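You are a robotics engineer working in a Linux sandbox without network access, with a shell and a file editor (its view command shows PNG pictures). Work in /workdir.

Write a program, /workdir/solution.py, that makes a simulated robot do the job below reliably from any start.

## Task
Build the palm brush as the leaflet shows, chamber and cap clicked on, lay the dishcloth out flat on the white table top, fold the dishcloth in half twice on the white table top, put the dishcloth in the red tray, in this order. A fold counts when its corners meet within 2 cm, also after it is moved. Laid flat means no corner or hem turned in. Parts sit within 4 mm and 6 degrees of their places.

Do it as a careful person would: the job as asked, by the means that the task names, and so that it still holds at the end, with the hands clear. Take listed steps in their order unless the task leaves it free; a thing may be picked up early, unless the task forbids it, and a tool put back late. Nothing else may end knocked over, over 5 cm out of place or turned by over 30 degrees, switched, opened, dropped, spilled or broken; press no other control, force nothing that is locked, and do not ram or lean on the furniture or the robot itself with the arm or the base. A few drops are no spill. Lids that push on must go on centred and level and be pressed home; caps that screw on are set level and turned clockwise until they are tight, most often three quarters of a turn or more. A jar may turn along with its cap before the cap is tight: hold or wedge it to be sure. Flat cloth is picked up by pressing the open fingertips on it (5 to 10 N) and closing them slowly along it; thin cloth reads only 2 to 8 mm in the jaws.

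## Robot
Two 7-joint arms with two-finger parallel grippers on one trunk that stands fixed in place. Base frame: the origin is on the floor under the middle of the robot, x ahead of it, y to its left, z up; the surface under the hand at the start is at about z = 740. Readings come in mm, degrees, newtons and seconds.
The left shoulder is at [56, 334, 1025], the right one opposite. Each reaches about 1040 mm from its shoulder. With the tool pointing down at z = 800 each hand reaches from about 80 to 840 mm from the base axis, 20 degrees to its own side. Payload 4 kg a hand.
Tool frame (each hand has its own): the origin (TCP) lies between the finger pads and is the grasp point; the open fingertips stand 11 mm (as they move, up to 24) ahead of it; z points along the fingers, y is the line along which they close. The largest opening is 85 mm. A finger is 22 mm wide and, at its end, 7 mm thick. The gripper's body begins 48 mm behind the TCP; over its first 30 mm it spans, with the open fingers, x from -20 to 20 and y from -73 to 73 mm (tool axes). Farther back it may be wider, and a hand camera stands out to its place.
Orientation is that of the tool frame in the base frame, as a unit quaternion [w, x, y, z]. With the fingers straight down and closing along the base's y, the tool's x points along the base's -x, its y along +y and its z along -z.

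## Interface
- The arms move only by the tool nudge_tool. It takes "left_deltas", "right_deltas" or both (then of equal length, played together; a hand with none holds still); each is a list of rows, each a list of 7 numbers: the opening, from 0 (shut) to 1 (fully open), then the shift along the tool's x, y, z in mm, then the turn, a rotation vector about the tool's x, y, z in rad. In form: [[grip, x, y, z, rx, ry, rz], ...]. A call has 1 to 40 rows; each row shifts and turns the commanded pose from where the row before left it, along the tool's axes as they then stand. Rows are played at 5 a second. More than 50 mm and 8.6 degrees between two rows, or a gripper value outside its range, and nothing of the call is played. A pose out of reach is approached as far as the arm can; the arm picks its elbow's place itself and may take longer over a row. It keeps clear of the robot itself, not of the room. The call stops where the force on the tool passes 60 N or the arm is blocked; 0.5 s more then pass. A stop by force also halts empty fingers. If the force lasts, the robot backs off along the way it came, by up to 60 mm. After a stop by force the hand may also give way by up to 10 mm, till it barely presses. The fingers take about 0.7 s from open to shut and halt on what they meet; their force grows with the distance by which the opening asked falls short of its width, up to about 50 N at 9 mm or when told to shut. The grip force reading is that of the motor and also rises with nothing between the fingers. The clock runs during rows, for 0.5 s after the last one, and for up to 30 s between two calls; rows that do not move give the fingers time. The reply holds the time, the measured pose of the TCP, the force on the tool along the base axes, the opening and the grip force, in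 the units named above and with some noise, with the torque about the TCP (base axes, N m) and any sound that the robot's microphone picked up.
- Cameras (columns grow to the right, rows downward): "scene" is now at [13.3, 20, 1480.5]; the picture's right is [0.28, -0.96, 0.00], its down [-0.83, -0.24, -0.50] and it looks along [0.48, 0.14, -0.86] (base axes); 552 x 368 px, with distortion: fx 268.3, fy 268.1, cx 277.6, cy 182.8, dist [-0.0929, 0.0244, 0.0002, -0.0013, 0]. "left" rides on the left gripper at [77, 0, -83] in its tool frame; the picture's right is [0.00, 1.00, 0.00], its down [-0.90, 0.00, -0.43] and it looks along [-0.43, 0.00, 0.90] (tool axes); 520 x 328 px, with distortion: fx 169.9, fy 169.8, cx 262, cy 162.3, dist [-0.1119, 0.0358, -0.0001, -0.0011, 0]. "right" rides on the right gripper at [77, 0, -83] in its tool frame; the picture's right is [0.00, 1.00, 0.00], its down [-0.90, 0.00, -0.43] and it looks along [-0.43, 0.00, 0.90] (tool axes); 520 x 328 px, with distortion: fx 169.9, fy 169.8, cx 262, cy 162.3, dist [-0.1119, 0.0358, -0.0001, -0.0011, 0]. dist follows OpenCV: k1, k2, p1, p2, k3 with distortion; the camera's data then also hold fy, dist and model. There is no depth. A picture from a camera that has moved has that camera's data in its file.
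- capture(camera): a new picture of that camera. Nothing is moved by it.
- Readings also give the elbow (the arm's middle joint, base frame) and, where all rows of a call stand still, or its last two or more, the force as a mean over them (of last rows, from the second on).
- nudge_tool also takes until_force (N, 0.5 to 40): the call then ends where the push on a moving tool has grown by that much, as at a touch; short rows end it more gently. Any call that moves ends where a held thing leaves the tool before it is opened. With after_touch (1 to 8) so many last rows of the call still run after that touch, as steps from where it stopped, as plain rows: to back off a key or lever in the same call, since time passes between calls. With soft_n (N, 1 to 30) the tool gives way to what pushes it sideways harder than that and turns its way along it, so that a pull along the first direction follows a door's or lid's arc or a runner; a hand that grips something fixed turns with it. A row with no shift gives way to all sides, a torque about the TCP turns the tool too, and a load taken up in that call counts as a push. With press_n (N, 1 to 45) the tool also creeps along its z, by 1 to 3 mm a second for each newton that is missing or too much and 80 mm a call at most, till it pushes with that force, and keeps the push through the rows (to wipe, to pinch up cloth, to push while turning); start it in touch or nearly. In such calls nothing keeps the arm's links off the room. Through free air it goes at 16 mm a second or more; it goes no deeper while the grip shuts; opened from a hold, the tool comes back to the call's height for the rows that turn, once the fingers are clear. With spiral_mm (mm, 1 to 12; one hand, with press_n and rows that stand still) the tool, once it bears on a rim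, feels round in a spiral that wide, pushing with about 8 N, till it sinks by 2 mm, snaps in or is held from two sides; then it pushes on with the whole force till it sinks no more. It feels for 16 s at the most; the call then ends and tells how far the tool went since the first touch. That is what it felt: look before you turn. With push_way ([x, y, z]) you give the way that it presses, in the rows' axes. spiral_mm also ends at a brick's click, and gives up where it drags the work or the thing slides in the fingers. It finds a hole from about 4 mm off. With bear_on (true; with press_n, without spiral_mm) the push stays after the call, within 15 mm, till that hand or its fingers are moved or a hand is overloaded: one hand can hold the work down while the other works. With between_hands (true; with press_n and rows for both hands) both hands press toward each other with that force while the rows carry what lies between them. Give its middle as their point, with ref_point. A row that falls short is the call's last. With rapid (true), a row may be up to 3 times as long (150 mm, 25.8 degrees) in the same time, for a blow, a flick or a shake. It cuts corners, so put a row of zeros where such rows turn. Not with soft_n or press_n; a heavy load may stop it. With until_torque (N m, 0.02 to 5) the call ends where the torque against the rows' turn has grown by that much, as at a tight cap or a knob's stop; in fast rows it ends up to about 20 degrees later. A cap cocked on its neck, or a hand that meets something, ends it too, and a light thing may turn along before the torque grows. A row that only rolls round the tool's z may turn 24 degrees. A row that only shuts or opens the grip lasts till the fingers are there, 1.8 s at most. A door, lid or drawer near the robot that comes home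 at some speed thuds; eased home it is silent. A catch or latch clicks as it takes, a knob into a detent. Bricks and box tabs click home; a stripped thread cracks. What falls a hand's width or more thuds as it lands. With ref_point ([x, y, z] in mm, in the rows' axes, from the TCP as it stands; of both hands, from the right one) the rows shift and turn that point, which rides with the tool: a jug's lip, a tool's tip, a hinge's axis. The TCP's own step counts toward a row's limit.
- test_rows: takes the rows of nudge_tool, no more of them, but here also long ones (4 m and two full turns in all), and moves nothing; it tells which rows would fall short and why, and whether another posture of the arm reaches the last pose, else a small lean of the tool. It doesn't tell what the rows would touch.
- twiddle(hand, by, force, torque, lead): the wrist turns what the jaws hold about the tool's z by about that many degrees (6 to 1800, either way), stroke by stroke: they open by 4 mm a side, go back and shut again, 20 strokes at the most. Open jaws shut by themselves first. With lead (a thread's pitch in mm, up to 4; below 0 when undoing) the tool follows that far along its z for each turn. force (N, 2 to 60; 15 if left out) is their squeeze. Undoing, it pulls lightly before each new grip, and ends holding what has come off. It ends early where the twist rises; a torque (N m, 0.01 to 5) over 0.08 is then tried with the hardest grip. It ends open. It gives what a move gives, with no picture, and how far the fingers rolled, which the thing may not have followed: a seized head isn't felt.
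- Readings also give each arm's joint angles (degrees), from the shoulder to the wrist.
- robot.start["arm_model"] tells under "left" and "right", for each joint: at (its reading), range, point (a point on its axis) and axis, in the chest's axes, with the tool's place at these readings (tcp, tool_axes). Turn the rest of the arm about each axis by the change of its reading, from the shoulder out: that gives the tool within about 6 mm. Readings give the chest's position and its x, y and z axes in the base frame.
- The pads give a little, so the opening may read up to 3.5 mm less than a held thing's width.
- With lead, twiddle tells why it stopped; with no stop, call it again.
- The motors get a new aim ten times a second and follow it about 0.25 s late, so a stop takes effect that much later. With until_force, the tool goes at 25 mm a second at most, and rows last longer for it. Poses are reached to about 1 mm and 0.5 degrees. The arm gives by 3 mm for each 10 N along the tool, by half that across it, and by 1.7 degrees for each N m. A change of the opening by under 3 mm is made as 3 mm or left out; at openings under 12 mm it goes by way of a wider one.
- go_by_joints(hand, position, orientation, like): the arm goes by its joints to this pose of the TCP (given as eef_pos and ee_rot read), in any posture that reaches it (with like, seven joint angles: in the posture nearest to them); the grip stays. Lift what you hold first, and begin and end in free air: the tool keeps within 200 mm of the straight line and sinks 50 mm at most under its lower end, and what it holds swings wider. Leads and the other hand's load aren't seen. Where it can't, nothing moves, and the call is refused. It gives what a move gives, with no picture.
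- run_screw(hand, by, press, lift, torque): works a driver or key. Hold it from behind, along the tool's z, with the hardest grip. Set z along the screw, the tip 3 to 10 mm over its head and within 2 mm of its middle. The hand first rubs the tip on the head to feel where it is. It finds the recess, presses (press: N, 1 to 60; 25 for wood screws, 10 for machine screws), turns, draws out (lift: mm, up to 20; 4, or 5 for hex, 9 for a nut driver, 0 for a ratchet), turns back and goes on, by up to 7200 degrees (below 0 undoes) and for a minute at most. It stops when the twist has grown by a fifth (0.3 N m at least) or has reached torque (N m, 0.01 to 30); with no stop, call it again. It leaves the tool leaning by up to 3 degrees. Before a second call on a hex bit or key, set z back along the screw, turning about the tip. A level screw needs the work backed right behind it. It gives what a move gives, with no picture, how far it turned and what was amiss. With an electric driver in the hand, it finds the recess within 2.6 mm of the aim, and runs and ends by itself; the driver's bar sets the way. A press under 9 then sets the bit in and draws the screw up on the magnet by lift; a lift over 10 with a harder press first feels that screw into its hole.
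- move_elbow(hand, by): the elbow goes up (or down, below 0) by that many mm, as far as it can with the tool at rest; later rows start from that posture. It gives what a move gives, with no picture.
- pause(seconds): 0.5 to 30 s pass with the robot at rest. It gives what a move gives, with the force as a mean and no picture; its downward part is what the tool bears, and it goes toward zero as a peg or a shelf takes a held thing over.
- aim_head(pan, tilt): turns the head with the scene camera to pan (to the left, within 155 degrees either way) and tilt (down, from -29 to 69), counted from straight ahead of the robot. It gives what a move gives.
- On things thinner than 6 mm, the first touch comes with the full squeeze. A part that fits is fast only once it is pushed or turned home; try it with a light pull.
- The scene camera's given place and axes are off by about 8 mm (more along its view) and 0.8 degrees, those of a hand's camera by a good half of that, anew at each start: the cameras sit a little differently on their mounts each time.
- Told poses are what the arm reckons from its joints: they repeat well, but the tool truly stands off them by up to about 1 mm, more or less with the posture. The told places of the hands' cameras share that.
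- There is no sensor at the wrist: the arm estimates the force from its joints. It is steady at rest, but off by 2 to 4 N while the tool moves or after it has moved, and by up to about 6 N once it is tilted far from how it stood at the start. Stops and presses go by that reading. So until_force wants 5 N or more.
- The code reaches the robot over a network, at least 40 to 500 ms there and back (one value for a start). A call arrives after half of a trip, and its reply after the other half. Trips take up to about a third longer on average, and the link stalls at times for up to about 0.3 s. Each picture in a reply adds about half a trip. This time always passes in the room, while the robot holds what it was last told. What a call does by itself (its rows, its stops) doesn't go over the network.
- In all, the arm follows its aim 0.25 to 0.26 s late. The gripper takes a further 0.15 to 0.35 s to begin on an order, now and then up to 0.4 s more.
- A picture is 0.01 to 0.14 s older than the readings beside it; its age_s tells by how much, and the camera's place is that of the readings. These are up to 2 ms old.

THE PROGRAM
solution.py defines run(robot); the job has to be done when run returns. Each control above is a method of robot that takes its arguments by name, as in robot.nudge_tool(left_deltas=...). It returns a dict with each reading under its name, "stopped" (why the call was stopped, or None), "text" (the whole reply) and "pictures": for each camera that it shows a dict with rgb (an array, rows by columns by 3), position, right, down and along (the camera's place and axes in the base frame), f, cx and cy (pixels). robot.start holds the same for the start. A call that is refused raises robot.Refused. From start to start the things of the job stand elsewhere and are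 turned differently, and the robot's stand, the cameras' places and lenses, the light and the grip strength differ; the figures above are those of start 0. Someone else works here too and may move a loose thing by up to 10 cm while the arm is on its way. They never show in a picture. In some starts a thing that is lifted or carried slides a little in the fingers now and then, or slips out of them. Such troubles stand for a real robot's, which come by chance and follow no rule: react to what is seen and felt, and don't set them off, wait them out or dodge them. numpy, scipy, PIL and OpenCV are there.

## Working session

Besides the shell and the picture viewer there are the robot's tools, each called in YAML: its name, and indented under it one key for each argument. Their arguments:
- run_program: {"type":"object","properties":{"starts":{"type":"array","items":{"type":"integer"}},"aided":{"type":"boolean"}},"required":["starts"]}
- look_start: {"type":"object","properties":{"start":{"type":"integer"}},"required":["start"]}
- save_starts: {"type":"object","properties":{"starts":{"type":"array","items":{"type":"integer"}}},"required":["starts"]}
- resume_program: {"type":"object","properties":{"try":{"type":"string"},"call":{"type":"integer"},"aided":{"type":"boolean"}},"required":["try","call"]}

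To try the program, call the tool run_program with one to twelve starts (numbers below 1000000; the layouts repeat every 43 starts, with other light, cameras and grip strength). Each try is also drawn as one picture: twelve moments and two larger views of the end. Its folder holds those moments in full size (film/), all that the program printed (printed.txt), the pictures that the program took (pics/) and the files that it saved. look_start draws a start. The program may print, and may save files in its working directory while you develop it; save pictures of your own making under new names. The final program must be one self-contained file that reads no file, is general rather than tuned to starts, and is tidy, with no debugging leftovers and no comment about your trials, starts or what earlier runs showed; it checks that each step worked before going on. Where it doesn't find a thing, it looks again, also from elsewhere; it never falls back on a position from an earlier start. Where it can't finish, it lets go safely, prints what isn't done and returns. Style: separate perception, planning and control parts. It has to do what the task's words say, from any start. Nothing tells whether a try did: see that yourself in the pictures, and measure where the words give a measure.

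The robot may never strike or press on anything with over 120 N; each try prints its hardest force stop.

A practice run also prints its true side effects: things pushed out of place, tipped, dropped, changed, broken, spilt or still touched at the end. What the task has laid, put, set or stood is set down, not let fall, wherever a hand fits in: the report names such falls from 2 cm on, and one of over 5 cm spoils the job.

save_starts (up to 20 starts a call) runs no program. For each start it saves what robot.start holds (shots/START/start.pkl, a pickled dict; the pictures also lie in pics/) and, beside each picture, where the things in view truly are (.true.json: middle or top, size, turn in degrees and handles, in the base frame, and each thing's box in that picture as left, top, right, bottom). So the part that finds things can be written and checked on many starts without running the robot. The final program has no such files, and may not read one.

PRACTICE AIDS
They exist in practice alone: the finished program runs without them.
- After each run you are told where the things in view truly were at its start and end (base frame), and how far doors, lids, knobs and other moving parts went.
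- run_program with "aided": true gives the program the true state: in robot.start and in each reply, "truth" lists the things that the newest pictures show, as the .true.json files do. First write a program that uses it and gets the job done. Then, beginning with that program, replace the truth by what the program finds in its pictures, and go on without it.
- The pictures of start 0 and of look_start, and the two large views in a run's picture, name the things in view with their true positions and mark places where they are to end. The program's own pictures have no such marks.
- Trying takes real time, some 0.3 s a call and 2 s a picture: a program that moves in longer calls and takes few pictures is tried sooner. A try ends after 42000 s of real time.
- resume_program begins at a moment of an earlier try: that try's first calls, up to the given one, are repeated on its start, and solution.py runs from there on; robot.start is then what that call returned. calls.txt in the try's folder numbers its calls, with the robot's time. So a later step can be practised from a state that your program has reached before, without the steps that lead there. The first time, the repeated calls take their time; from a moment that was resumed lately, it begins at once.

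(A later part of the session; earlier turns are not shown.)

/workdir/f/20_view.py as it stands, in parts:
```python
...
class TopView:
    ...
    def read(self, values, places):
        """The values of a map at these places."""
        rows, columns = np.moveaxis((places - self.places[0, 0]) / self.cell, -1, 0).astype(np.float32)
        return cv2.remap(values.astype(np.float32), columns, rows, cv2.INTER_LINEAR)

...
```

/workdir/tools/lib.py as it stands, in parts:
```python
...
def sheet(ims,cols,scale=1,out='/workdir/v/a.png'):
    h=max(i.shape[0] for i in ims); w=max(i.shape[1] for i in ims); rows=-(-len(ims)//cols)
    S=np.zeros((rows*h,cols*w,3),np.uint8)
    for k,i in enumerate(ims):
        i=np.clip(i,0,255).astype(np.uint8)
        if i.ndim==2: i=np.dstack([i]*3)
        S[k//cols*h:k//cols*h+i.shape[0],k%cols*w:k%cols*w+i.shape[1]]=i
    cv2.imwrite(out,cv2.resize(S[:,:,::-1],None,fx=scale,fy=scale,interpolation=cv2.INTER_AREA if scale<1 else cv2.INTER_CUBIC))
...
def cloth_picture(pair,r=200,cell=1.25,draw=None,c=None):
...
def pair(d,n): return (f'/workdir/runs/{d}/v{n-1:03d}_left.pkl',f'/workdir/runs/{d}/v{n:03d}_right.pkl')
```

run_program:
  starts: [60,61,62,63,65,66,68,69,71,73]
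  aided: true

```text
start 60: the program ran to its end; ended at 464 s after 286 calls; force stops 0; side effects: none; picture: runs/121_start60/film.png
truly, at the start (base frame, mm): drip dish middle [648.0, 122.0, 756.0], turned 112.0 degrees; drain grid middle [749.0, 167.0, 748.0], turned -24.0 degrees; bristle head middle [639.0, 241.0, 758.0], turned -82.0 degrees; soap chamber middle [569.0, -15.0, 759.0], turned -118.0 degrees; push cap middle [690.0, -15.0, 750.0], turned -50.0 degrees; dishcloth middle [713.0, -197.0, 758.0], its own corners [[679.0, -175.0, 741.0], [677.0, -260.0, 741.0], [814.0, -248.0, 741.0], [730.0, -69.0, 741.0]], 36% lying open; white table top top [710.0, 200.0, 740.0], turned 90.0 degrees; set tray top [431.0, 141.0, 744.0], turned -89.0 degrees; rose soap middle [470.0, 365.0, 749.0], turned -95.0 degrees; sandal soap middle [555.0, 365.0, 749.0], turned -81.0 degrees; red tray middle [431.0, 141.0, 754.0], turned -89.0 degrees; sampler box right front ear middle [432.0, 464.0, 741.0], turned to -0.0 degrees (shut 90.0, open 0.0); sampler box right side middle [522.0, 464.0, 741.0], turned to -0.0 degrees (shut 90.0, open 0.0); sampler box right back ear middle [611.0, 464.0, 741.0], turned to 0.0 degrees (shut 90.0, open 0.0); sampler box front wall middle [433.0, 570.0, 741.0], turned to -0.0 degrees (shut 90.0, open 0.0); sampler box middle [522.0, 570.0, 741.0], turned -90.0 degrees
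truly, at the end (base frame, mm): drip dish middle [648.0, 122.0, 756.0], turned 112.0 degrees; bristle head middle [648.0, 121.0, 782.0], turned -93.0 degrees; soap chamber middle [648.0, 121.0, 812.0], turned -104.0 degrees; push cap middle [648.0, 121.0, 835.0], turned -57.0 degrees; dishcloth middle [363.0, -239.0, 744.0], its own corners [[431.0, -311.0, 742.0], [429.0, -310.0, 747.0], [432.0, -315.0, 744.0], [425.0, -313.0, 743.0]], 26% lying open; white table top top [710.0, 200.0, 740.0], turned 90.0 degrees; set tray top [431.0, 141.0, 744.0], turned -89.0 degrees; red tray middle [431.0, 141.0, 754.0], turned -89.0 degrees; sweeper cover middle [680.0, -630.0, 757.0], turned -90.0 degrees
truly, parts that move: sampler box right front ear turns from 90 (shut) to 0 (open) degrees: -0 at the start, -0 to -0 on the way, -0 at the end; sampler box right side turns from 90 (shut) to 0 (open) degrees: -0 at the start, -0 to -0 on the way, -0 at the end; sampler box right back ear turns from 90 (shut) to 0 (open) degrees: 0 at the start, 0 to 0 on the way, 0 at the end; sampler box front wall turns from 90 (shut) to 0 (open) degrees: -0 at the start, -0 to -0 on the way, -0 at the end; sampler box inner wall turns from 90 (shut) to 0 (open) degrees: -0 at the start, -0 to -0 on the way, -0 at the end; sampler box wall top turns from 90 (shut) to 0 (open) degrees: -0 at the start, -0 to -0 on the way, -0 at the end; sampler box left front ear turns from 90 (shut) to 0 (open) degrees: -0 at the start, -0 to -0 on the way, -0 at the end; sampler box left side turns from 90 (shut) to 0 (open) degrees: -0 at the start, -0 to -0 on the way, -0 at the end

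start 61: the program ran to its end; ended at 45 s after 15 calls; force stops 0; side effects: none; picture: runs/121_start61/film.png
truly, at the start (base frame, mm): drip dish middle [522.0, 57.0, 756.0], turned 26.0 degrees; drain grid middle [664.0, 95.0, 748.0], turned -6.0 degrees; bristle head middle [565.0, 299.0, 758.0], turned 40.0 degrees; soap chamber middle [681.0, -78.0, 759.0], turned -55.0 degrees; push cap middle [575.0, 177.0, 750.0], turned 73.0 degrees; dishcloth middle [598.0, -283.0, 761.0], its own corners [[552.0, -252.0, 741.0], [571.0, -349.0, 741.0], [671.0, -359.0, 741.0], [627.0, -143.0, 741.0]], 36% lying open; white table top top [610.0, 150.0, 740.0], turned 90.0 degrees; set tray top [354.0, -2.0, 744.0], turned -89.0 degrees; sandal soap middle [455.0, 315.0, 749.0], turned -81.0 degrees; rose soap middle [370.0, 315.0, 749.0], turned -95.0 degrees; sampler box right back ear middle [511.0, 414.0, 741.0], turned to 0.0 degrees (shut 90.0, open 0.0); sampler box right side middle [422.0, 414.0, 741.0], turned to -0.0 degrees (shut 90.0, open 0.0); red tray middle [354.0, -2.0, 754.0], turned -89.0 degrees; sampler box right lid wing middle [598.0, 425.0, 741.0], turned to 0.0 degrees (shut 90.0, open 0.0); sampler box right front ear middle [332.0, 414.0, 741.0], turned to -0.0 degrees (shut 90.0, open 0.0); sampler box back wall middle [511.0, 520.0, 741.0], turned to -0.0 degrees (shut 90.0, open 0.0)
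truly, at the end (base frame, mm): drip dish middle [522.0, 57.0, 756.0], turned 26.0 degrees; drain grid middle [664.0, 95.0, 748.0], turned -6.0 degrees; bristle head middle [565.0, 299.0, 758.0], turned 40.0 degrees; soap chamber middle [681.0, -78.0, 759.0], turned -55.0 degrees; push cap middle [575.0, 177.0, 750.0], turned 73.0 degrees; dishcloth middle [598.0, -283.0, 761.0], its own corners [[552.0, -252.0, 741.0], [571.0, -349.0, 741.0], [671.0, -359.0, 741.0], [627.0, -143.0, 741.0]], 36% lying open; white table top top [610.0, 150.0, 740.0], turned 90.0 degrees; set tray top [354.0, -2.0, 744.0], turned -89.0 degrees; sampler box left side middle [422.0, 626.0, 741.0], turned to -0.0 degrees (shut 90.0, open 0.0); sampler box left front ear middle [332.0, 626.0, 741.0], turned to -0.0 degrees (shut 90.0, open 0.0); sampler box middle [422.0, 520.0, 741.0], turned -90.0 degrees; sampler box front wall middle [333.0, 520.0, 741.0], turned to -0.0 degrees (shut 90.0, open 0.0); neem soap middle [415.0, 725.0, 749.0], turned -88.0 degrees; sampler box wall top middle [305.0, 520.0, 741.0], turned to -0.0 degrees (shut 90.0, open 0.0); lemon soap middle [330.0, 725.0, 749.0], turned -102.0 degrees; sampler box left back ear middle [511.0, 626.0, 741.0], turned to 0.0 degrees (shut 90.0, open 0.0)
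truly, parts that move: sampler box right back ear turns from 90 (shut) to 0 (open) degrees: 0 at the start, 0 to 0 on the way, 0 at the end; sampler box right side turns from 90 (shut) to 0 (open) degrees: -0 at the start, -0 to -0 on the way, -0 at the end; sampler box right lid wing turns from 90 (shut) to 0 (open) degrees: 0 at the start, 0 to 0 on the way, 0 at the end; sampler box right front ear turns from 90 (shut) to 0 (open) degrees: -0 at the start, -0 to -0 on the way, -0 at the end; sampler box back wall turns from 90 (shut) to 0 (open) degrees: -0 at the start, -0 to -0 on the way, -0 at the end; sampler box left side turns from 90 (shut) to 0 (open) degrees: -0 at the start, -0 to -0 on the way, -0 at the end; sampler box left front ear turns from 90 (shut) to 0 (open) degrees: -0 at the start, -0 to -0 on the way, -0 at the end; sampler box front wall turns from 90 (shut) to 0 (open) degrees: -0 at the start, -0 to -0 on the way, -0 at the end

start 62: the program ran to its end; ended at 530 s after 272 calls; force stops 0; side effects: none; picture: runs/121_start62/film.png
truly, at the start (base frame, mm): drip dish middle [604.0, -54.0, 756.0], turned 121.0 degrees; drain grid middle [650.0, 207.0, 748.0], turned -12.0 degrees; bristle head middle [572.0, 323.0, 758.0], turned -74.0 degrees; soap chamber middle [539.0, 141.0, 759.0], turned -14.0 degrees; push cap middle [634.0, 117.0, 750.0], turned -48.0 degrees; dishcloth middle [570.0, -272.0, 759.0], its own corners [[499.0, -212.0, 741.0], [533.0, -332.0, 741.0], [695.0, -354.0, 741.0], [594.0, -142.0, 741.0]], 37% lying open; white table top top [610.0, 150.0, 740.0], turned 90.0 degrees; set tray top [351.0, 129.0, 744.0], turned -88.0 degrees; rose soap middle [370.0, 315.0, 749.0],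 turned -95.0 degrees; sandal soap middle [455.0, 315.0, 749.0], turned -81.0 degrees; red tray middle [351.0, 129.0, 754.0], turned -88.0 degrees; sampler box right side middle [422.0, 414.0, 741.0], turned to -0.0 degrees (shut 90.0, open 0.0); sampler box right front ear middle [332.0, 414.0, 741.0], turned to -0.0 degrees (shut 90.0, open 0.0); sampler box right back ear middle [511.0, 414.0, 741.0], turned to 0.0 degrees (shut 90.0, open 0.0); sampler box right lid wing middle [598.0, 425.0, 741.0], turned to 0.0 degrees (shut 90.0, open 0.0)
truly, at the end (base frame, mm): drip dish middle [605.0, -54.0, 756.0], turned 121.0 degrees; bristle head middle [606.0, -54.0, 782.0], turned -106.0 degrees; soap chamber middle [606.0, -54.0, 812.0], turned -24.0 degrees; push cap middle [606.0, -54.0, 835.0], turned -62.0 degrees; dishcloth middle [348.0, 115.0, 748.0], its own corners [[285.0, 57.0, 757.0], [275.0, 39.0, 745.0], [260.0, 47.0, 745.0], [282.0, 55.0, 748.0]], 29% lying open; white table top top [610.0, 150.0, 740.0], turned 90.0 degrees; set tray top [351.0, 129.0, 744.0], turned -88.0 degrees; sampler box left side middle [422.0, 626.0, 741.0], turned to -0.0 degrees (shut 90.0, open 0.0); sampler box left front ear middle [332.0, 626.0, 741.0], turned to -0.0 degrees (shut 90.0, open 0.0); sampler box middle [422.0, 520.0, 741.0], turned -90.0 degrees; sampler box front wall middle [333.0, 520.0, 741.0], turned to -0.0 degrees (shut 90.0, open 0.0); neem soap middle [415.0, 725.0, 749.0], turned -88.0 degrees; sampler box wall top middle [305.0, 520.0, 741.0], turned to -0.0 degrees (shut 90.0, open 0.0); lemon soap middle [330.0, 725.0, 749.0], turned -102.0 degrees; sampler box left back ear middle [511.0, 626.0, 741.0], turned to 0.0 degrees (shut 90.0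, open 0.0); sampler box inner wall middle [278.0, 520.0, 741.0], turned to -0.0 degrees (shut 90.0, open 0.0)
truly, parts that move: sampler box right side turns from 90 (shut) to 0 (open) degrees: -0 at the start, -0 to -0 on the way, -0 at the end; sampler box right front ear turns from 90 (shut) to 0 (open) degrees: -0 at the start, -0 to -0 on the way, -0 at the end; sampler box right back ear turns from 90 (shut) to 0 (open) degrees: 0 at the start, 0 to 0 on the way, 0 at the end; sampler box right lid wing turns from 90 (shut) to 0 (open) degrees: 0 at the start, 0 to 0 on the way, 0 at the end; sampler box left side turns from 90 (shut) to 0 (open) degrees: -0 at the start, -0 to -0 on the way, -0 at the end; sampler box left front ear turns from 90 (shut) to 0 (open) degrees: -0 at the start, -0 to -0 on the way, -0 at the end; sampler box front wall turns from 90 (shut) to 0 (open) degrees: -0 at the start, -0 to -0 on the way, -0 at the end; sampler box wall top turns from 90 (shut) to 0 (open) degrees: -0 at the start, -0 to -0 on the way, -0 at the end

start 63: the program ran to its end; ended at 531 s after 287 calls; force stops 0; side effects: none; picture: runs/121_start63/film.png
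truly, at the start (base frame, mm): drip dish middle [537.0, -22.0, 756.0], turned -94.0 degrees; drain grid middle [623.0, 270.0, 748.0], turned 114.0 degrees; bristle head middle [646.0, -7.0, 758.0], turned -83.0 degrees; soap chamber middle [581.0, 150.0, 759.0], turned 20.0 degrees; push cap middle [659.0, 187.0, 750.0], turned 16.0 degrees; dishcloth middle [576.0, -287.0, 759.0], its own corners [[551.0, -259.0, 741.0], [550.0, -340.0, 743.0], [648.0, -375.0, 741.0], [653.0, -175.0, 741.0]], 31% lying open; white table top top [610.0, 150.0, 740.0], turned 90.0 degrees; set tray top [353.0, 40.0, 744.0], turned -96.0 degrees; sandal soap middle [455.0, 315.0, 749.0], turned -81.0 degrees; rose soap middle [370.0, 315.0, 749.0], turned -95.0 degrees; sampler box right back ear middle [511.0, 414.0, 741.0], turned to 0.0 degrees (shut 90.0, open 0.0); sampler box right side middle [422.0, 414.0, 741.0], turned to -0.0 degrees (shut 90.0, open 0.0); red tray middle [353.0, 40.0, 754.0], turned -96.0 degrees; sampler box right lid wing middle [598.0, 425.0, 741.0], turned to 0.0 degrees (shut 90.0, open 0.0); sampler box right front ear middle [332.0, 414.0, 741.0], turned to -0.0 degrees (shut 90.0, open 0.0); sampler box back wall middle [512.0, 520.0, 741.0], turned to -0.0 degrees (shut 90.0, open 0.0)
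truly, at the end (base frame, mm): drip dish middle [540.0, -22.0, 756.0], turned -94.0 degrees; drain grid middle [540.0, -21.0, 756.0], turned 83.0 degrees; bristle head middle [540.0, -22.0, 782.0], turned -79.0 degrees; soap chamber middle [540.0, -22.0, 812.0], turned 3.0 degrees; push cap middle [540.0, -22.0, 835.0], turned -7.0 degrees; dishcloth middle [353.0, 40.0, 749.0], its own corners [[269.0, -22.0, 747.0], [297.0, -26.0, 745.0], [285.0, -21.0, 746.0], [262.0, -17.0, 745.0]], 26% lying open; white table top top [610.0, 150.0, 740.0], turned 90.0 degrees; set tray top [353.0, 40.0, 744.0], turned -96.0 degrees; sampler box left side middle [422.0, 626.0, 741.0], turned to -0.0 degrees (shut 90.0, open 0.0); sampler box left front ear middle [332.0, 626.0, 741.0], turned to -0.0 degrees (shut 90.0, open 0.0); sampler box middle [422.0, 520.0, 741.0], turned -90.0 degrees; sampler box front wall middle [333.0, 520.0, 741.0], turned to -0.0 degrees (shut 90.0, open 0.0); neem soap middle [415.0, 725.0, 749.0], turned -88.0 degrees; sampler box wall top middle [305.0, 520.0, 741.0], turned to -0.0 degrees (shut 90.0, open 0.0); lemon soap middle [330.0, 725.0, 749.0], turned -102.0 degrees; sampler box left back ear middle [511.0, 626.0, 741.0], turned to 0.0 degrees (shut 90.0, open 0.0)
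truly, parts that move: sampler box right back ear turns from 90 (shut) to 0 (open) degrees: 0 at the start, 0 to 0 on the way, 0 at the end; sampler box right side turns from 90 (shut) to 0 (open) degrees: -0 at the start, -0 to -0 on the way, -0 at the end; sampler box right lid wing turns from 90 (shut) to 0 (open) degrees: 0 at the start, 0 to 0 on the way, 0 at the end; sampler box right front ear turns from 90 (shut) to 0 (open) degrees: -0 at the start, -0 to -0 on the way, -0 at the end; sampler box back wall turns from 90 (shut) to 0 (open) degrees: -0 at the start, -0 to -0 on the way, -0 at the end; sampler box left side turns from 90 (shut) to 0 (open) degrees: -0 at the start, -0 to -0 on the way, -0 at the end; sampler box left front ear turns from 90 (shut) to 0 (open) degrees: -0 at the start, -0 to -0 on the way, -0 at the end; sampler box front wall turns from 90 (shut) to 0 (open) degrees: -0 at the start, -0 to -0 on the way, -0 at the end

start 65: the program ran to its end; ended at 673 s after 367 calls; force stops 0; side effects: none; picture: runs/121_start65/film.png
truly, at the start (base frame, mm): drip dish middle [599.0, 99.0, 756.0], turned 170.0 degrees; drain grid middle [619.0, -62.0, 748.0], turned 91.0 degrees; bristle head middle [435.0, 182.0, 758.0], turned -24.0 degrees; soap chamber middle [704.0, 230.0, 759.0], turned 153.0 degrees; push cap middle [545.0, 214.0, 750.0], turned 22.0 degrees; dishcloth middle [525.0, -266.0, 761.0], its own corners [[494.0, -245.0, 741.0], [477.0, -326.0, 741.0], [626.0, -334.0, 741.0], [581.0, -150.0, 741.0]], 28% lying open; white table top top [610.0, 150.0, 740.0], turned 90.0 degrees; set tray top [408.0, -30.0, 744.0], turned -105.0 degrees; sandal soap middle [455.0, 315.0, 749.0],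 turned -81.0 degrees; sampler box right back ear middle [511.0, 414.0, 741.0], turned to 0.0 degrees (shut 90.0, open 0.0); sampler box right lid wing middle [598.0, 425.0, 741.0], turned to 0.0 degrees (shut 90.0, open 0.0); sampler box right side middle [422.0, 414.0, 741.0], turned to -0.0 degrees (shut 90.0, open 0.0); rose soap middle [370.0, 315.0, 749.0], turned -95.0 degrees; red tray middle [408.0, -30.0, 754.0], turned -105.0 degrees; sampler box back wall middle [512.0, 520.0, 741.0], turned to -0.0 degrees (shut 90.0, open 0.0); sampler box lid middle [596.0, 520.0, 741.0], turned to -0.0 degrees (shut 90.0, open 0.0)
truly, at the end (base frame, mm): drip dish middle [600.0, 98.0, 756.0], turned 170.0 degrees; bristle head middle [599.0, 98.0, 782.0], turned -17.0 degrees; soap chamber middle [599.0, 98.0, 812.0], turned -129.0 degrees; push cap middle [599.0, 98.0, 835.0], turned 9.0 degrees; dishcloth middle [410.0, -28.0, 749.0], its own corners [[324.0, -92.0, 746.0], [355.0, -91.0, 745.0], [344.0, -86.0, 746.0], [323.0, -90.0, 745.0]], 26% lying open; white table top top [610.0, 150.0, 740.0], turned 90.0 degrees; set tray top [408.0, -30.0, 744.0], turned -105.0 degrees; red tray middle [408.0, -30.0, 754.0], turned -105.0 degrees; rose soap middle [370.0, 315.0, 749.0], turned -95.0 degrees; sandal soap middle [455.0, 315.0, 749.0], turned -81.0 degrees; sampler box right side middle [422.0, 414.0, 741.0], turned to -0.0 degrees (shut 90.0, open 0.0); sampler box right front ear middle [332.0, 414.0, 741.0], turned to -0.0 degrees (shut 90.0, open 0.0); sampler box right back ear middle [511.0, 414.0, 741.0], turned to 0.0 degrees (shut 90.0, open 0.0); sampler box right lid wing middle [598.0, 425.0, 741.0], turned to 0.0 degrees (shut 90.0, open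 0.0); sampler box middle [422.0, 520.0, 741.0], turned -90.0 degrees; sampler box front wall middle [333.0, 520.0, 741.0], turned to -0.0 degrees (shut 90.0, open 0.0)
truly, parts that move: sampler box right back ear turns from 90 (shut) to 0 (open) degrees: 0 at the start, 0 to 0 on the way, 0 at the end; sampler box right lid wing turns from 90 (shut) to 0 (open) degrees: 0 at the start, 0 to 0 on the way, 0 at the end; sampler box right side turns from 90 (shut) to 0 (open) degrees: -0 at the start, -0 to -0 on the way, -0 at the end; sampler box back wall turns from 90 (shut) to 0 (open) degrees: -0 at the start, -0 to -0 on the way, -0 at the end; sampler box lid turns from 90 (shut) to 0 (open) degrees: -0 at the start, -0 to -0 on the way, -0 at the end; sampler box left side turns from 90 (shut) to 0 (open) degrees: -0 at the start, -0 to -0 on the way, -0 at the end; sampler box left front ear turns from 90 (shut) to 0 (open) degrees: -0 at the start, -0 to -0 on the way, -0 at the end; sampler box front wall turns from 90 (shut) to 0 (open) degrees: -0 at the start, -0 to -0 on the way, -0 at the end

start 66: the program ran to its end; ended at 742 s after 336 calls; force stops 0; side effects: none; picture: runs/121_start66/film.png
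truly, at the start (base frame, mm): drip dish middle [570.0, -77.0, 756.0], turned 96.0 degrees; drain grid middle [683.0, -10.0, 748.0], turned 157.0 degrees; bristle head middle [650.0, 172.0, 758.0], turned -26.0 degrees; soap chamber middle [567.0, 78.0, 759.0], turned 17.0 degrees; push cap middle [548.0, 181.0, 750.0], turned -118.0 degrees; dishcloth middle [634.0, -328.0, 756.0], its own corners [[589.0, -314.0, 743.0], [583.0, -408.0, 748.0], [741.0, -388.0, 741.0], [659.0, -200.0, 741.0]], 32% lying open; white table top top [660.0, 100.0, 740.0], turned 90.0 degrees; set tray top [394.0, -11.0, 744.0], turned -91.0 degrees; sandal soap middle [505.0, 265.0, 749.0], turned -81.0 degrees; rose soap middle [420.0, 265.0, 749.0], turned -95.0 degrees; red tray middle [394.0, -11.0, 754.0], turned -91.0 degrees; sampler box right back ear middle [561.0, 364.0, 741.0], turned to 0.0 degrees (shut 90.0, open 0.0); sampler box right side middle [472.0, 364.0, 741.0], turned to -0.0 degrees (shut 90.0, open 0.0); sampler box right front ear middle [382.0, 364.0, 741.0], turned to -0.0 degrees (shut 90.0, open 0.0); sampler box right lid wing middle [648.0, 375.0, 741.0], turned to 0.0 degrees (shut 90.0, open 0.0); sampler box back wall middle [561.0, 470.0, 741.0], turned to -0.0 degrees (shut 90.0, open 0.0)
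truly, at the end (base frame, mm): drip dish middle [570.0, -77.0, 756.0], turned 96.0 degrees; bristle head middle [570.0, -76.0, 782.0], turned 55.0 degrees; soap chamber middle [570.0, -76.0, 812.0], turned 11.0 degrees; push cap middle [570.0, -76.0, 835.0], turned -141.0 degrees; dishcloth middle [495.0, -312.0, 742.0], its own corners [[658.0, -186.0, 744.0], [624.0, -477.0, 741.0], [331.0, -436.0, 741.0], [375.0, -146.0, 741.0]], 98% lying open; white table top top [660.0, 100.0, 740.0], turned 90.0 degrees; set tray top [392.0, 18.0, 744.0], turned -96.0 degrees; red tray middle [392.0, 18.0, 754.0], turned -96.0 degrees; sweeper cover middle [630.0, -730.0, 757.0], turned -90.0 degrees; dust pan middle [755.0, -730.0, 756.0], turned -90.0 degrees; dust pan middle [825.0, -730.0, 756.0], turned -90.0 degrees
truly, parts that move: sampler box right back ear turns from 90 (shut) to 0 (open) degrees: 0 at the start, 0 to 0 on the way, 0 at the end; sampler box right side turns from 90 (shut) to 0 (open) degrees: -0 at the start, -0 to -0 on the way, -0 at the end; sampler box right front ear turns from 90 (shut) to 0 (open) degrees: -0 at the start, -0 to -0 on the way, -0 at the end; sampler box right lid wing turns from 90 (shut) to 0 (open) degrees: 0 at the start, 0 to 0 on the way, 0 at the end; sampler box back wall turns from 90 (shut) to 0 (open) degrees: -0 at the start, -0 to -0 on the way, -0 at the end; sampler box left front ear turns from 90 (shut) to 0 (open) degrees: -0 at the start, -0 to -0 on the way, -0 at the end; sampler box left side turns from 90 (shut) to 0 (open) degrees: -0 at the start, -0 to -0 on the way, -0 at the end; sampler box front wall turns from 90 (shut) to 0 (open) degrees: -0 at the start, -0 to -0 on the way, -0 at the end

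start 68: the program ran to its end; ended at 641 s after 296 calls; force stops 0; side effects: none; picture: runs/121_start68/film.png
truly, at the start (base frame, mm): drip dish middle [630.0, 40.0, 756.0], turned -74.0 degrees; drain grid middle [651.0, 238.0, 748.0], turned -43.0 degrees; bristle head middle [504.0, 68.0, 758.0], turned -110.0 degrees; soap chamber middle [547.0, 168.0, 759.0], turned -127.0 degrees; push cap middle [491.0, -38.0, 750.0], turned 128.0 degrees; dishcloth middle [565.0, -282.0, 761.0], its own corners [[509.0, -242.0, 741.0], [536.0, -343.0, 746.0], [641.0, -319.0, 741.0], [569.0, -166.0, 741.0]], 28% lying open; white table top top [610.0, 150.0, 740.0], turned 90.0 degrees; set tray top [336.0, 57.0, 744.0], turned -86.0 degrees; red tray middle [336.0, 57.0, 754.0], turned -86.0 degrees; sandal soap middle [455.0, 315.0, 749.0], turned -81.0 degrees; rose soap middle [370.0, 315.0, 749.0], turned -95.0 degrees; brush leaflet middle [819.0, -117.0, 873.0], turned -97.0 degrees; sampler box right side middle [422.0, 414.0, 741.0], turned to -0.0 degrees (shut 90.0, open 0.0); sampler box right back ear middle [511.0, 414.0, 741.0], turned to 0.0 degrees (shut 90.0, open 0.0); sampler box right front ear middle [332.0, 414.0, 741.0], turned to -0.0 degrees (shut 90.0, open 0.0)
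truly, at the end (base frame, mm): drip dish middle [630.0, 39.0, 756.0], turned -74.0 degrees; bristle head middle [630.0, 40.0, 782.0], turned -106.0 degrees; soap chamber middle [630.0, 40.0, 812.0], turned -133.0 degrees; push cap middle [630.0, 40.0, 835.0], turned 129.0 degrees; dishcloth middle [337.0, 44.0, 748.0], its own corners [[292.0, -38.0, 747.0], [280.0, -36.0, 745.0], [268.0, -31.0, 749.0], [285.0, -36.0, 747.0]], 27% lying open; white table top top [610.0, 150.0, 740.0], turned 90.0 degrees; set tray top [336.0, 57.0, 744.0], turned -86.0 degrees; sampler box left side middle [422.0, 626.0, 741.0], turned to -0.0 degrees (shut 90.0, open 0.0); sampler box left front ear middle [332.0, 626.0, 741.0], turned to -0.0 degrees (shut 90.0, open 0.0); sampler box middle [422.0, 520.0, 741.0], turned -90.0 degrees; sampler box front wall middle [333.0, 520.0, 741.0], turned to -0.0 degrees (shut 90.0, open 0.0); neem soap middle [415.0, 725.0, 749.0], turned -88.0 degrees; sampler box wall top middle [305.0, 520.0, 741.0], turned to -0.0 degrees (shut 90.0, open 0.0); lemon soap middle [330.0, 725.0, 749.0], turned -102.0 degrees; sampler box left back ear middle [511.0, 626.0, 741.0], turned to 0.0 degrees (shut 90.0, open 0.0); sampler box inner wall middle [277.0, 520.0, 741.0], turned to -0.0 degrees (shut 90.0, open 0.0)
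truly, parts that move: sampler box right side turns from 90 (shut) to 0 (open) degrees: -0 at the start, -0 to -0 on the way, -0 at the end; sampler box right back ear turns from 90 (shut) to 0 (open) degrees: 0 at the start, 0 to 0 on the way, 0 at the end; sampler box right front ear turns from 90 (shut) to 0 (open) degrees: -0 at the start, -0 to -0 on the way, -0 at the end; sampler box left side turns from 90 (shut) to 0 (open) degrees: -0 at the start, -0 to -0 on the way, -0 at the end; sampler box left front ear turns from 90 (shut) to 0 (open) degrees: -0 at the start, -0 to -0 on the way, -0 at the end; sampler box front wall turns from 90 (shut) to 0 (open) degrees: -0 at the start, -0 to -0 on the way, -0 at the end; sampler box wall top turns from 90 (shut) to 0 (open) degrees: -0 at the start, -0 to -0 on the way, -0 at the end; sampler box left back ear turns from 90 (shut) to 0 (open) degrees: 0 at the start, 0 to 0 on the way, 0 at the end

start 69: the program ran to its end; ended at 618 s after 284 calls; force stops 0; side effects: none; picture: runs/121_start69/film.png
truly, at the start (base frame, mm): drip dish middle [713.0, -61.0, 756.0], turned 73.0 degrees; drain grid middle [721.0, 154.0, 748.0], turned -48.0 degrees; bristle head middle [586.0, 106.0, 758.0], turned 47.0 degrees; soap chamber middle [686.0, 34.0, 759.0], turned 94.0 degrees; push cap middle [579.0, -6.0, 750.0], turned -152.0 degrees; dishcloth middle [640.0, -312.0, 758.0], its own corners [[597.0, -284.0, 741.0], [600.0, -374.0, 741.0], [710.0, -378.0, 741.0], [631.0, -215.0, 741.0]], 32% lying open; white table top top [660.0, 100.0, 740.0], turned 90.0 degrees; set tray top [408.0, -65.0, 744.0], turned -95.0 degrees; sandal soap middle [505.0, 265.0, 749.0], turned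 -81.0 degrees; rose soap middle [420.0, 265.0, 749.0], turned -95.0 degrees; sampler box right back ear middle [561.0, 364.0, 741.0], turned to 0.0 degrees (shut 90.0, open 0.0); sampler box right side middle [472.0, 364.0, 741.0], turned to -0.0 degrees (shut 90.0, open 0.0); red tray middle [408.0, -65.0, 754.0], turned -95.0 degrees; sampler box right lid wing middle [648.0, 375.0, 741.0], turned to 0.0 degrees (shut 90.0, open 0.0); sampler box right front ear middle [382.0, 364.0, 741.0], turned to -0.0 degrees (shut 90.0, open 0.0); sampler box back wall middle [561.0, 470.0, 741.0], turned to -0.0 degrees (shut 90.0, open 0.0)
truly, at the end (base frame, mm): drip dish middle [719.0, -64.0, 756.0], turned 73.0 degrees; bristle head middle [719.0, -65.0, 782.0], turned 27.0 degrees; soap chamber middle [719.0, -65.0, 812.0], turned 100.0 degrees; push cap middle [719.0, -65.0, 835.0], turned -163.0 degrees; dishcloth middle [403.0, -54.0, 748.0], its own corners [[339.0, -129.0, 746.0], [325.0, -113.0, 745.0], [315.0, -107.0, 750.0], [339.0, -127.0, 745.0]], 27% lying open; white table top top [660.0, 100.0, 740.0], turned 90.0 degrees; set tray top [408.0, -65.0, 744.0], turned -95.0 degrees; sampler box left front ear middle [382.0, 576.0, 741.0], turned to -0.0 degrees (shut 90.0, open 0.0); lemon soap middle [380.0, 675.0, 749.0], turned -102.0 degrees; neem soap middle [465.0, 675.0, 749.0], turned -88.0 degrees; sampler box left side middle [472.0, 576.0, 741.0], turned to -0.0 degrees (shut 90.0, open 0.0); sampler box front wall middle [383.0, 470.0, 741.0], turned to -0.0 degrees (shut 90.0, open 0.0); sampler box wall top middle [355.0, 470.0, 741.0], turned to -0.0 degrees (shut 90.0, open 0.0); sampler box inner wall middle [327.0, 470.0, 741.0], turned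 to -0.0 degrees (shut 90.0, open 0.0); sampler box middle [472.0, 470.0, 741.0], turned -90.0 degrees; pumice middle [550.0, 675.0, 749.0], turned -74.0 degrees
truly, parts that move: sampler box right back ear turns from 90 (shut) to 0 (open) degrees: 0 at the start, 0 to 0 on the way, 0 at the end; sampler box right side turns from 90 (shut) to 0 (open) degrees: -0 at the start, -0 to -0 on the way, -0 at the end; sampler box right lid wing turns from 90 (shut) to 0 (open) degrees: 0 at the start, 0 to 0 on the way, 0 at the end; sampler box right front ear turns from 90 (shut) to 0 (open) degrees: -0 at the start, -0 to -0 on the way, -0 at the end; sampler box back wall turns from 90 (shut) to 0 (open) degrees: -0 at the start, -0 to -0 on the way, -0 at the end; sampler box left front ear turns from 90 (shut) to 0 (open) degrees: -0 at the start, -0 to -0 on the way, -0 at the end; sampler box left side turns from 90 (shut) to 0 (open) degrees: -0 at the start, -0 to -0 on the way, -0 at the end; sampler box front wall turns from 90 (shut) to 0 (open) degrees: -0 at the start, -0 to -0 on the way, -0 at the end

start 71: the program ran to its end; ended at 492 s after 273 calls; force stops 0; side effects: none; picture: runs/121_start71/film.png
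truly, at the start (base frame, mm): drip dish middle [637.0, -67.0, 756.0], turned 14.0 degrees; drain grid middle [523.0, 165.0, 748.0], turned 19.0 degrees; bristle head middle [608.0, 277.0, 758.0], turned -106.0 degrees; soap chamber middle [610.0, 161.0, 759.0], turned -139.0 degrees; push cap middle [601.0, 68.0, 750.0], turned 54.0 degrees; dishcloth middle [580.0, -323.0, 759.0], its own corners [[555.0, -284.0, 741.0], [541.0, -373.0, 741.0], [669.0, -435.0, 742.0], [643.0, -210.0, 741.0]], 33% lying open; white table top top [610.0, 150.0, 740.0], turned 90.0 degrees; set tray top [337.0, 40.0, 744.0], turned -95.0 degrees; sandal soap middle [455.0, 315.0, 749.0], turned -81.0 degrees; rose soap middle [370.0, 315.0, 749.0], turned -95.0 degrees; sampler box right back ear middle [511.0, 414.0, 741.0], turned to 0.0 degrees (shut 90.0, open 0.0); sampler box right side middle [422.0, 414.0, 741.0], turned to -0.0 degrees (shut 90.0, open 0.0); sampler box right lid wing middle [598.0, 425.0, 741.0], turned to 0.0 degrees (shut 90.0, open 0.0); sampler box right front ear middle [332.0, 414.0, 741.0], turned to -0.0 degrees (shut 90.0, open 0.0); red tray middle [337.0, 40.0, 754.0], turned -95.0 degrees; sampler box back wall middle [511.0, 520.0, 741.0], turned to -0.0 degrees (shut 90.0, open 0.0)
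truly, at the end (base frame, mm): drip dish middle [637.0, -67.0, 756.0], turned 14.0 degrees; bristle head middle [637.0, -67.0, 782.0], turned -136.0 degrees; soap chamber middle [637.0, -67.0, 812.0], turned -157.0 degrees; push cap middle [637.0, -67.0, 835.0], turned 42.0 degrees; dishcloth middle [338.0, 32.0, 749.0], its own corners [[255.0, -36.0, 746.0], [279.0, -31.0, 745.0], [269.0, -28.0, 745.0], [252.0, -32.0, 745.0]], 26% lying open; white table top top [610.0, 150.0, 740.0], turned 90.0 degrees; set tray top [337.0, 40.0, 744.0], turned -95.0 degrees; sampler box left side middle [422.0, 626.0, 741.0], turned to -0.0 degrees (shut 90.0, open 0.0); sampler box left front ear middle [332.0, 626.0, 741.0], turned to -0.0 degrees (shut 90.0, open 0.0); sampler box middle [422.0, 520.0, 741.0], turned -90.0 degrees; sampler box front wall middle [333.0, 520.0, 741.0], turned to -0.0 degrees (shut 90.0, open 0.0); neem soap middle [415.0, 725.0, 749.0], turned -88.0 degrees; sampler box wall top middle [305.0, 520.0, 741.0], turned to -0.0 degrees (shut 90.0, open 0.0); lemon soap middle [330.0, 725.0, 749.0], turned -102.0 degrees; sampler box left back ear middle [511.0, 626.0, 741.0], turned to 0.0 degrees (shut 90.0, open 0.0); sampler box inner wall middle [277.0, 520.0, 741.0], turned to -0.0 degrees (shut 90.0, open 0.0)
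truly, parts that move: sampler box right back ear turns from 90 (shut) to 0 (open) degrees: 0 at the start, 0 to 0 on the way, 0 at the end; sampler box right side turns from 90 (shut) to 0 (open) degrees: -0 at the start, -0 to -0 on the way, -0 at the end; sampler box right lid wing turns from 90 (shut) to 0 (open) degrees: 0 at the start, 0 to 0 on the way, 0 at the end; sampler box right front ear turns from 90 (shut) to 0 (open) degrees: -0 at the start, -0 to -0 on the way, -0 at the end; sampler box back wall turns from 90 (shut) to 0 (open) degrees: -0 at the start, -0 to -0 on the way, -0 at the end; sampler box left side turns from 90 (shut) to 0 (open) degrees: -0 at the start, -0 to -0 on the way, -0 at the end; sampler box left front ear turns from 90 (shut) to 0 (open) degrees: -0 at the start, -0 to -0 on the way, -0 at the end; sampler box front wall turns from 90 (shut) to 0 (open) degrees: -0 at the start, -0 to -0 on the way, -0 at the end

start 73: the program ran to its end; ended at 490 s after 269 calls; force stops 0; side effects: none; picture: runs/121_start73/film.png
truly, at the start (base frame, mm): drip dish middle [639.0, -35.0, 756.0], turned 159.0 degrees; drain grid middle [581.0, 173.0, 748.0], turned 44.0 degrees; bristle head middle [611.0, 69.0, 758.0], turned -44.0 degrees; soap chamber middle [645.0, 267.0, 759.0], turned -88.0 degrees; push cap middle [661.0, 155.0, 750.0], turned -73.0 degrees; dishcloth middle [541.0, -291.0, 760.0], its own corners [[516.0, -267.0, 741.0], [506.0, -350.0, 742.0], [618.0, -363.0, 741.0], [621.0, -175.0, 741.0]], 29% lying open; white table top top [610.0, 150.0, 740.0], turned 90.0 degrees; set tray top [400.0, 142.0, 744.0], turned -100.0 degrees; sandal soap middle [455.0, 315.0, 749.0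], turned -81.0 degrees; rose soap middle [370.0, 315.0, 749.0], turned -95.0 degrees; sampler box right side middle [422.0, 414.0, 741.0], turned to -0.0 degrees (shut 90.0, open 0.0); sampler box right back ear middle [511.0, 414.0, 741.0], turned to 0.0 degrees (shut 90.0, open 0.0); red tray middle [400.0, 142.0, 754.0], turned -100.0 degrees; sampler box right front ear middle [332.0, 414.0, 741.0], turned to -0.0 degrees (shut 90.0, open 0.0); sampler box right lid wing middle [598.0, 425.0, 741.0], turned to 0.0 degrees (shut 90.0, open 0.0); sampler box middle [422.0, 520.0, 741.0], turned -90.0 degrees
truly, at the end (base frame, mm): drip dish middle [640.0, -35.0, 756.0], turned 159.0 degrees; bristle head middle [640.0, -35.0, 782.0], turned -53.0 degrees; soap chamber middle [640.0, -35.0, 812.0], turned -100.0 degrees; push cap middle [640.0, -35.0, 835.0], turned -89.0 degrees; dishcloth middle [405.0, 119.0, 748.0], its own corners [[327.0, 59.0, 752.0], [340.0, 52.0, 745.0], [331.0, 53.0, 747.0], [327.0, 58.0, 748.0]], 26% lying open; white table top top [610.0, 150.0, 740.0], turned 90.0 degrees; set tray top [400.0, 142.0, 744.0], turned -100.0 degrees; sampler box left side middle [422.0, 626.0, 741.0], turned to -0.0 degrees (shut 90.0, open 0.0); sampler box left front ear middle [332.0, 626.0, 741.0], turned to -0.0 degrees (shut 90.0, open 0.0); sampler box middle [422.0, 520.0, 741.0], turned -90.0 degrees; sampler box front wall middle [333.0, 520.0, 741.0], turned to -0.0 degrees (shut 90.0, open 0.0); neem soap middle [415.0, 725.0, 749.0], turned -88.0 degrees; sampler box wall top middle [305.0, 520.0, 741.0], turned to -0.0 degrees (shut 90.0, open 0.0); lemon soap middle [330.0, 725.0, 749.0], turned -102.0 degrees; sampler box left back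 ear middle [511.0, 626.0, 741.0], turned to 0.0 degrees (shut 90.0, open 0.0); sampler box inner wall middle [277.0, 520.0, 741.0], turned to -0.0 degrees (shut 90.0, open 0.0)
truly, parts that move: sampler box right side turns from 90 (shut) to 0 (open) degrees: -0 at the start, -0 to -0 on the way, -0 at the end; sampler box right back ear turns from 90 (shut) to 0 (open) degrees: 0 at the start, 0 to 0 on the way, 0 at the end; sampler box right front ear turns from 90 (shut) to 0 (open) degrees: -0 at the start, -0 to -0 on the way, -0 at the end; sampler box right lid wing turns from 90 (shut) to 0 (open) degrees: 0 at the start, 0 to 0 on the way, 0 at the end; sampler box left side turns from 90 (shut) to 0 (open) degrees: -0 at the start, -0 to -0 on the way, -0 at the end; sampler box left front ear turns from 90 (shut) to 0 (open) degrees: -0 at the start, -0 to -0 on the way, -0 at the end; sampler box front wall turns from 90 (shut) to 0 (open) degrees: -0 at the start, -0 to -0 on the way, -0 at the end; sampler box wall top turns from 90 (shut) to 0 (open) degrees: -0 at the start, -0 to -0 on the way, -0 at the end
```

```bash
cd /workdir; tools/sm 121; for d in runs/121_*; do echo $d; grep "SPREAD" $d/log.txt | grep -v " spread$" | sed -n '1p;$p' | cut -d' ' -f2,3,8- | cut -c1-150; done
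```

```text
121_start60 464s B1.0/835 [c143 ! ['left hand out of reach, approached as far as the arm can: row 1']] [c144 ! ['right hand out of reach, approached as far as the arm can: row 1']] c146:0.41>sp c164:0.98>smooth c177:0.99>F1 c192:g8>F2 c199:g8>F2 [c200 ! ['left hand out of reach, approached as far as the arm can: row 1']] [c201 ! ['right hand out of reach, approached as far as the arm can: row 1']] c219:S7>T c226:S7>T [c227 ! ['stopped in row 11 (left hand): the arm was blocked (hand on the ot] [c227 dishcloth: a move ended early (stopped in row 11 (left hand): the arm ] c232:S7>T [c233 ! ['stopped in row 11 (left hand): the arm was blocked (hand on the ot] [c233 dishcloth: a move ended early (stopped in row 11 (left hand): the arm ] c238:S7>T [c239 ! ['stopped in row 11 (left hand): the arm was blocked (hand on the ot] [c239 dishcloth: a move ended early (stopped in row 11 (left hand): the arm ] c244:S7> 
121_start61 45s [c2 ! ['left hand out of reach, approached as far as the arm can: row 1']] [c5 ! ['left hand out of reach, approached as far as the arm can: row 20 (] [c5 calibrate the left camera: a move ended early (out of reach)] [c7 ! ['left hand out of reach, approached as far as the arm can: row 1']] [c9 ! ['left hand out of reach, approached as far as the arm can: row 20 (] [c9 calibrate the left camera: a move ended early (out of reach)] [c11 ! ['left hand out of reach, approached as far as the arm can: row 1']] [c13 ! ['left hand out of reach, approached as far as the arm can: row 20 (] [c13 calibrate the left camera: a move ended early (out of reach)] [c15 ! ['left hand out of reach, approached as far as the arm can: row 1']] [c15 Giving up: could not calibrate the left camera. Not done: build the pa] 
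121_start62 530s [c133 check the brush: the brush stood 2.4 mm off the middle] B1.0/835 [c149 ! ['left hand out of reach, approached as far as the arm can: row 1']] [c150 ! ['right hand out of reach, approached as far as the arm can: row 1']] c152:0.38>sp d c159:0.59>sp c174:0.99>smooth c187:0.99>F1 [c201 ! ['right hand out of reach, approached as far as the arm can: row 1']] c203:g10>F2 c210:g10>F2 c217:g10>F2 [c236 ! ['left hand out of reach, approached as far as the arm can: row 1']] c238:S14>T c245:S16>T c268:S29>None [c272 The job is done.] 
121_start63 531s [c133 check the brush: the brush stood 1.9 mm off the middle] B1.0/835 [c149 ! ['left hand out of reach, approached as far as the arm can: row 1']] [c150 ! ['right hand out of reach, approached as far as the arm can: row 1']] c152:0.36>sp d c159:0.59>sp c176:0.99>smooth c189:1.0>F1 [c203 ! ['right hand out of reach, approached as far as the arm can: row 1']] c205:g8>F2 c212:g7>F2 c219:g7>F2 c226:g7>F2 c233:g7>F2 [c252 ! ['left hand out of reach, approached as far as the arm can: row 1']] c254:S13>T c261:S13>T c284:S36>None [c287 The job is done.] 
121_start65 672s [c57 fit the bristle head: the bristle head slipped out of the fingers] [c116 fit the push cap: the fingers missed the push cap] [c155 check the brush: the brush stood 2.4 mm off the middle] B1.0/835 [c171 ! ['left hand out of reach, approached as far as the arm can: row 1']] [c172 ! ['right hand out of reach, approached as far as the arm can: row 1']] c174:0.29>sp d c181:0.3>sp d c188:0.56>sp c206:0.99>smooth c219:0.99>fetch c230:0.99>fetch c241:0.99>fetch c252:0.74>sp c268:0.99>smooth c281:1.0>F1 [c295 ! ['right hand out of reach, approached as far as the arm can: row 1']] c297:g10>F2 c304:g11>F2 c311:g10>F2 c318:g11>F2 [c319 ! ['right hand out of reach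, approached as far as the arm can: row 1']] [c334 ! ['left hand out of reach, approached as far as the arm can: row 1']] c336:S8>T c343:S9>T [c344 ! ['left hand out of reach, approached as far as the arm can: row 1']] c367:S32>None [c36 
121_start66 740s [c24 ! ['right hand out of reach, approached as far as the arm can: row 1']] [c73 fit the soap chamber: the fingers missed the soap chamber] B1.0/835 [c146 ! ['left hand out of reach, approached as far as the arm can: row 1']] c148:0.33>sp d c155:0.58>sp c176:0.99>smooth c189:1.0>fetch c200:1.0>fetch c217:0.36>sp d [c223 ! ['right hand out of reach, approached as far as the arm can: row 1']] c225:0.36>sp d c232:0.44>sp [c248 ! ['left hand out of reach, approached as far as the arm can: row 1']] c250:0.74>sp d c257:0.74>sp d c264:0.74>sp c283:0.79>sp d c290:0.85>sp d d c297:0.84>sp c316:0.92>sp d c323:0.96>smooth c336:0.98>F1 [c336 stopped] 
121_start68 641s [c131 check the brush: the brush stood 3.0 mm off the middle] B2.0/835 [c147 ! ['left hand out of reach, approached as far as the arm can: row 1']] [c148 ! ['right hand out of reach, approached as far as the arm can: row 1']] c150:0.3>sp d c157:0.57>sp c174:0.94>sp d d c181:0.94>sp c198:0.98>smooth c211:1.0>F1 [c225 ! ['right hand out of reach, approached as far as the arm can: row 1']] c227:g7>F2 c234:g9>F2 c241:g9>F2 [c242 ! ['right hand out of reach, approached as far as the arm can: row 1']] [c261 ! ['left hand out of reach, approached as far as the arm can: row 1']] c263:S9>T c270:S9>T [c271 ! ['left hand out of reach, approached as far as the arm can: row 1']] c292:S25>None [c296 The job is done.] 
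121_start69 618s [c136 check the brush: the brush stood 2.2 mm off the middle] B1.0/835 [c152 ! ['left hand out of reach, approached as far as the arm can: row 1']] [c153 ! ['right hand out of reach, approached as far as the arm can: row 1']] c155:0.37>sp c170:0.77>sp c185:0.99>smooth c198:1.0>F1 [c212 ! ['right hand out of reach, approached as far as the arm can: row 1']] c214:g9>F2 c221:g8>F2 c228:g9>F2 [c229 ! ['left hand out of reach, approached as far as the arm can: row 1']] [c230 ! ['right hand out of reach, approached as far as the arm can: row 1']] [c247 ! ['left hand out of reach, approached as far as the arm can: row 1']] c249:S16>T c256:S16>T [c257 ! ['left hand out of reach, approached as far as the arm can: row 1']] c280:S33>None [c284 The job is done.] 
121_start71 492s [c133 check the brush: the brush stood 2.6 mm off the middle] B0.0/835 [c149 ! ['left hand out of reach, approached as far as the arm can: row 1']] [c150 ! ['right hand out of reach, approached as far as the arm can: row 1']] c152:0.34>sp d c159:0.55>sp c176:0.98>smooth c189:0.99>F1 [c203 ! ['right hand out of reach, approached as far as the arm can: row 1']] c205:g9>F2 c212:g9>F2 c219:g9>F2 [c220 ! ['right hand out of reach, approached as far as the arm can: row 1']] [c237 ! ['left hand out of reach, approached as far as the arm can: row 1']] c239:S12>T c246:S10>T c269:S27>None [c273 The job is done.] 
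121_start73 490s [c131 check the brush: the brush stood 2.1 mm off the middle] B1.0/835 [c147 ! ['left hand out of reach, approached as far as the arm can: row 1']] [c148 ! ['right hand out of reach, approached as far as the arm can: row 1']] c150:0.35>sp d c157:0.58>sp c173:0.98>smooth c186:0.99>F1 [c200 ! ['right hand out of reach, approached as far as the arm can: row 1']] c202:g10>F2 c209:g12>F2 c216:g10>F2 [c217 ! ['right hand out of reach, approached as far as the arm can: row 1']] [c234 ! ['left hand out of reach, approached as far as the arm can: row 1']] c236:S10>T c243:S10>T c265:S16>None [c269 The job is done.] 
runs/121_start60
c219 v52 SPREAD 7 c0(0,0,z2) c3(-6,-2,z3) c2(1,-4,z4) c1(-2,1,z7) | a0.24 [146,156,146,144] [1,2,7,1] put_in_tray
c286 v74 SPREAD 7 c0(0,0,z2) c3(-6,-2,z3) c2(1,-4,z4) c1(-2,1,z7) | a0.21 [148,130,145,119] [3,2,0,0] put_in_tray
runs/121_start61
runs/121_start62
c238 v55 SPREAD 14 c0(0,0,z1) c3(-6,-2,z6) c2(8,-2,z7) c1(5,-3,z12) | a0.26 [150,150,150,150] [0,3,3,10] put_in_tray
c268 v64 SPREAD 29 c0(0,0,z17) c2(25,-9,z5) c3(3,-2,z8) c1(11,-18,z5) | a0.27 [142,157,149,161] [3,3,13,3] None
runs/121_start63
c254 v59 SPREAD 13 c0(0,0,z4) c3(-4,-2,z5) c2(9,-1,z6) c1(3,-1,z9) | a0.25 [146,152,146,144] [1,2,3,1] put_in_tray
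c284 v68 SPREAD 36 c0(0,0,z7) c3(7,4,z5) c2(-16,3,z6) c1(-28,-1,z5) | a0.24 [136,148,146,152] [4,0,1,9] None
runs/121_start65
c336 v74 SPREAD 8 c0(0,0,z1) c3(-5,-2,z3) c2(2,-2,z4) c1(-4,-2,z8) | a0.25 [145,155,149,149] [4,1,7,4] put_in_tray
c367 v83 SPREAD 32 c0(0,0,z6) c3(1,2,z5) c2(-18,11,z6) c1(-30,9,z5) | a0.24 [135,154,145,148] [6,1,3,7] None
runs/121_start66
runs/121_start68
c263 v59 SPREAD 9 c0(0,0,z1) c2(4,-2,z2) c3(-4,-2,z2) c1(2,-1,z9) | a0.25 [148,154,150,141] [4,2,4,2] put_in_tray
c292 v68 SPREAD 25 c0(0,0,z7) c2(23,9,z9) c3(7,3,z7) c1(12,3,z5) | a0.25 [139,149,146,162] [8,2,2,9] None
runs/121_start69
c249 v56 SPREAD 16 c0(0,0,z1) c2(10,0,z1) c3(-6,-2,z3) c1(5,1,z7) | a0.26 [148,152,149,153] [3,1,2,9] put_in_tray
c280 v65 SPREAD 33 c0(0,0,z6) c2(26,20,z10) c3(0,2,z5) c1(15,15,z5) | a0.26 [137,149,151,155] [1,1,6,10] None
runs/121_start71
c239 v55 SPREAD 12 c0(0,0,z1) c3(-6,-3,z4) c2(1,-3,z7) c1(-6,-2,z11) | a0.25 [147,153,148,142] [1,2,3,2] put_in_tray
c269 v64 SPREAD 27 c0(0,0,z6) c3(3,4,z5) c2(-13,9,z5) c1(-24,7,z5) | a0.25 [142,154,147,152] [5,1,3,9] None
runs/121_start73
c236 v55 SPREAD 10 c0(0,0,z4) c2(3,2,z5) c3(-6,-2,z5) c1(-5,3,z9) | a0.25 [149,154,151,146] [3,1,5,3] put_in_tray
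c265 v64 SPREAD 16 c0(0,0,z12) c2(-5,-5,z7) c3(-0,-1,z8) c1(-14,-5,z5) | a0.26 [143,153,152,154] [2,2,3,9] None
```

```bash
cd /workdir && python - <<'P'
exec(open('/workdir/tools/lib.py').read())
ims=[]
for d,n in (('121_start63',68),('121_start65',83),('121_start71',64),('121_start73',64),('121_start62',64),('121_start68',68),('121_start69',65)):
    ims.append(cloth_picture(pair(d,n),125,0.8))
sheet(ims,4)
P
```

```text
(no output)
```

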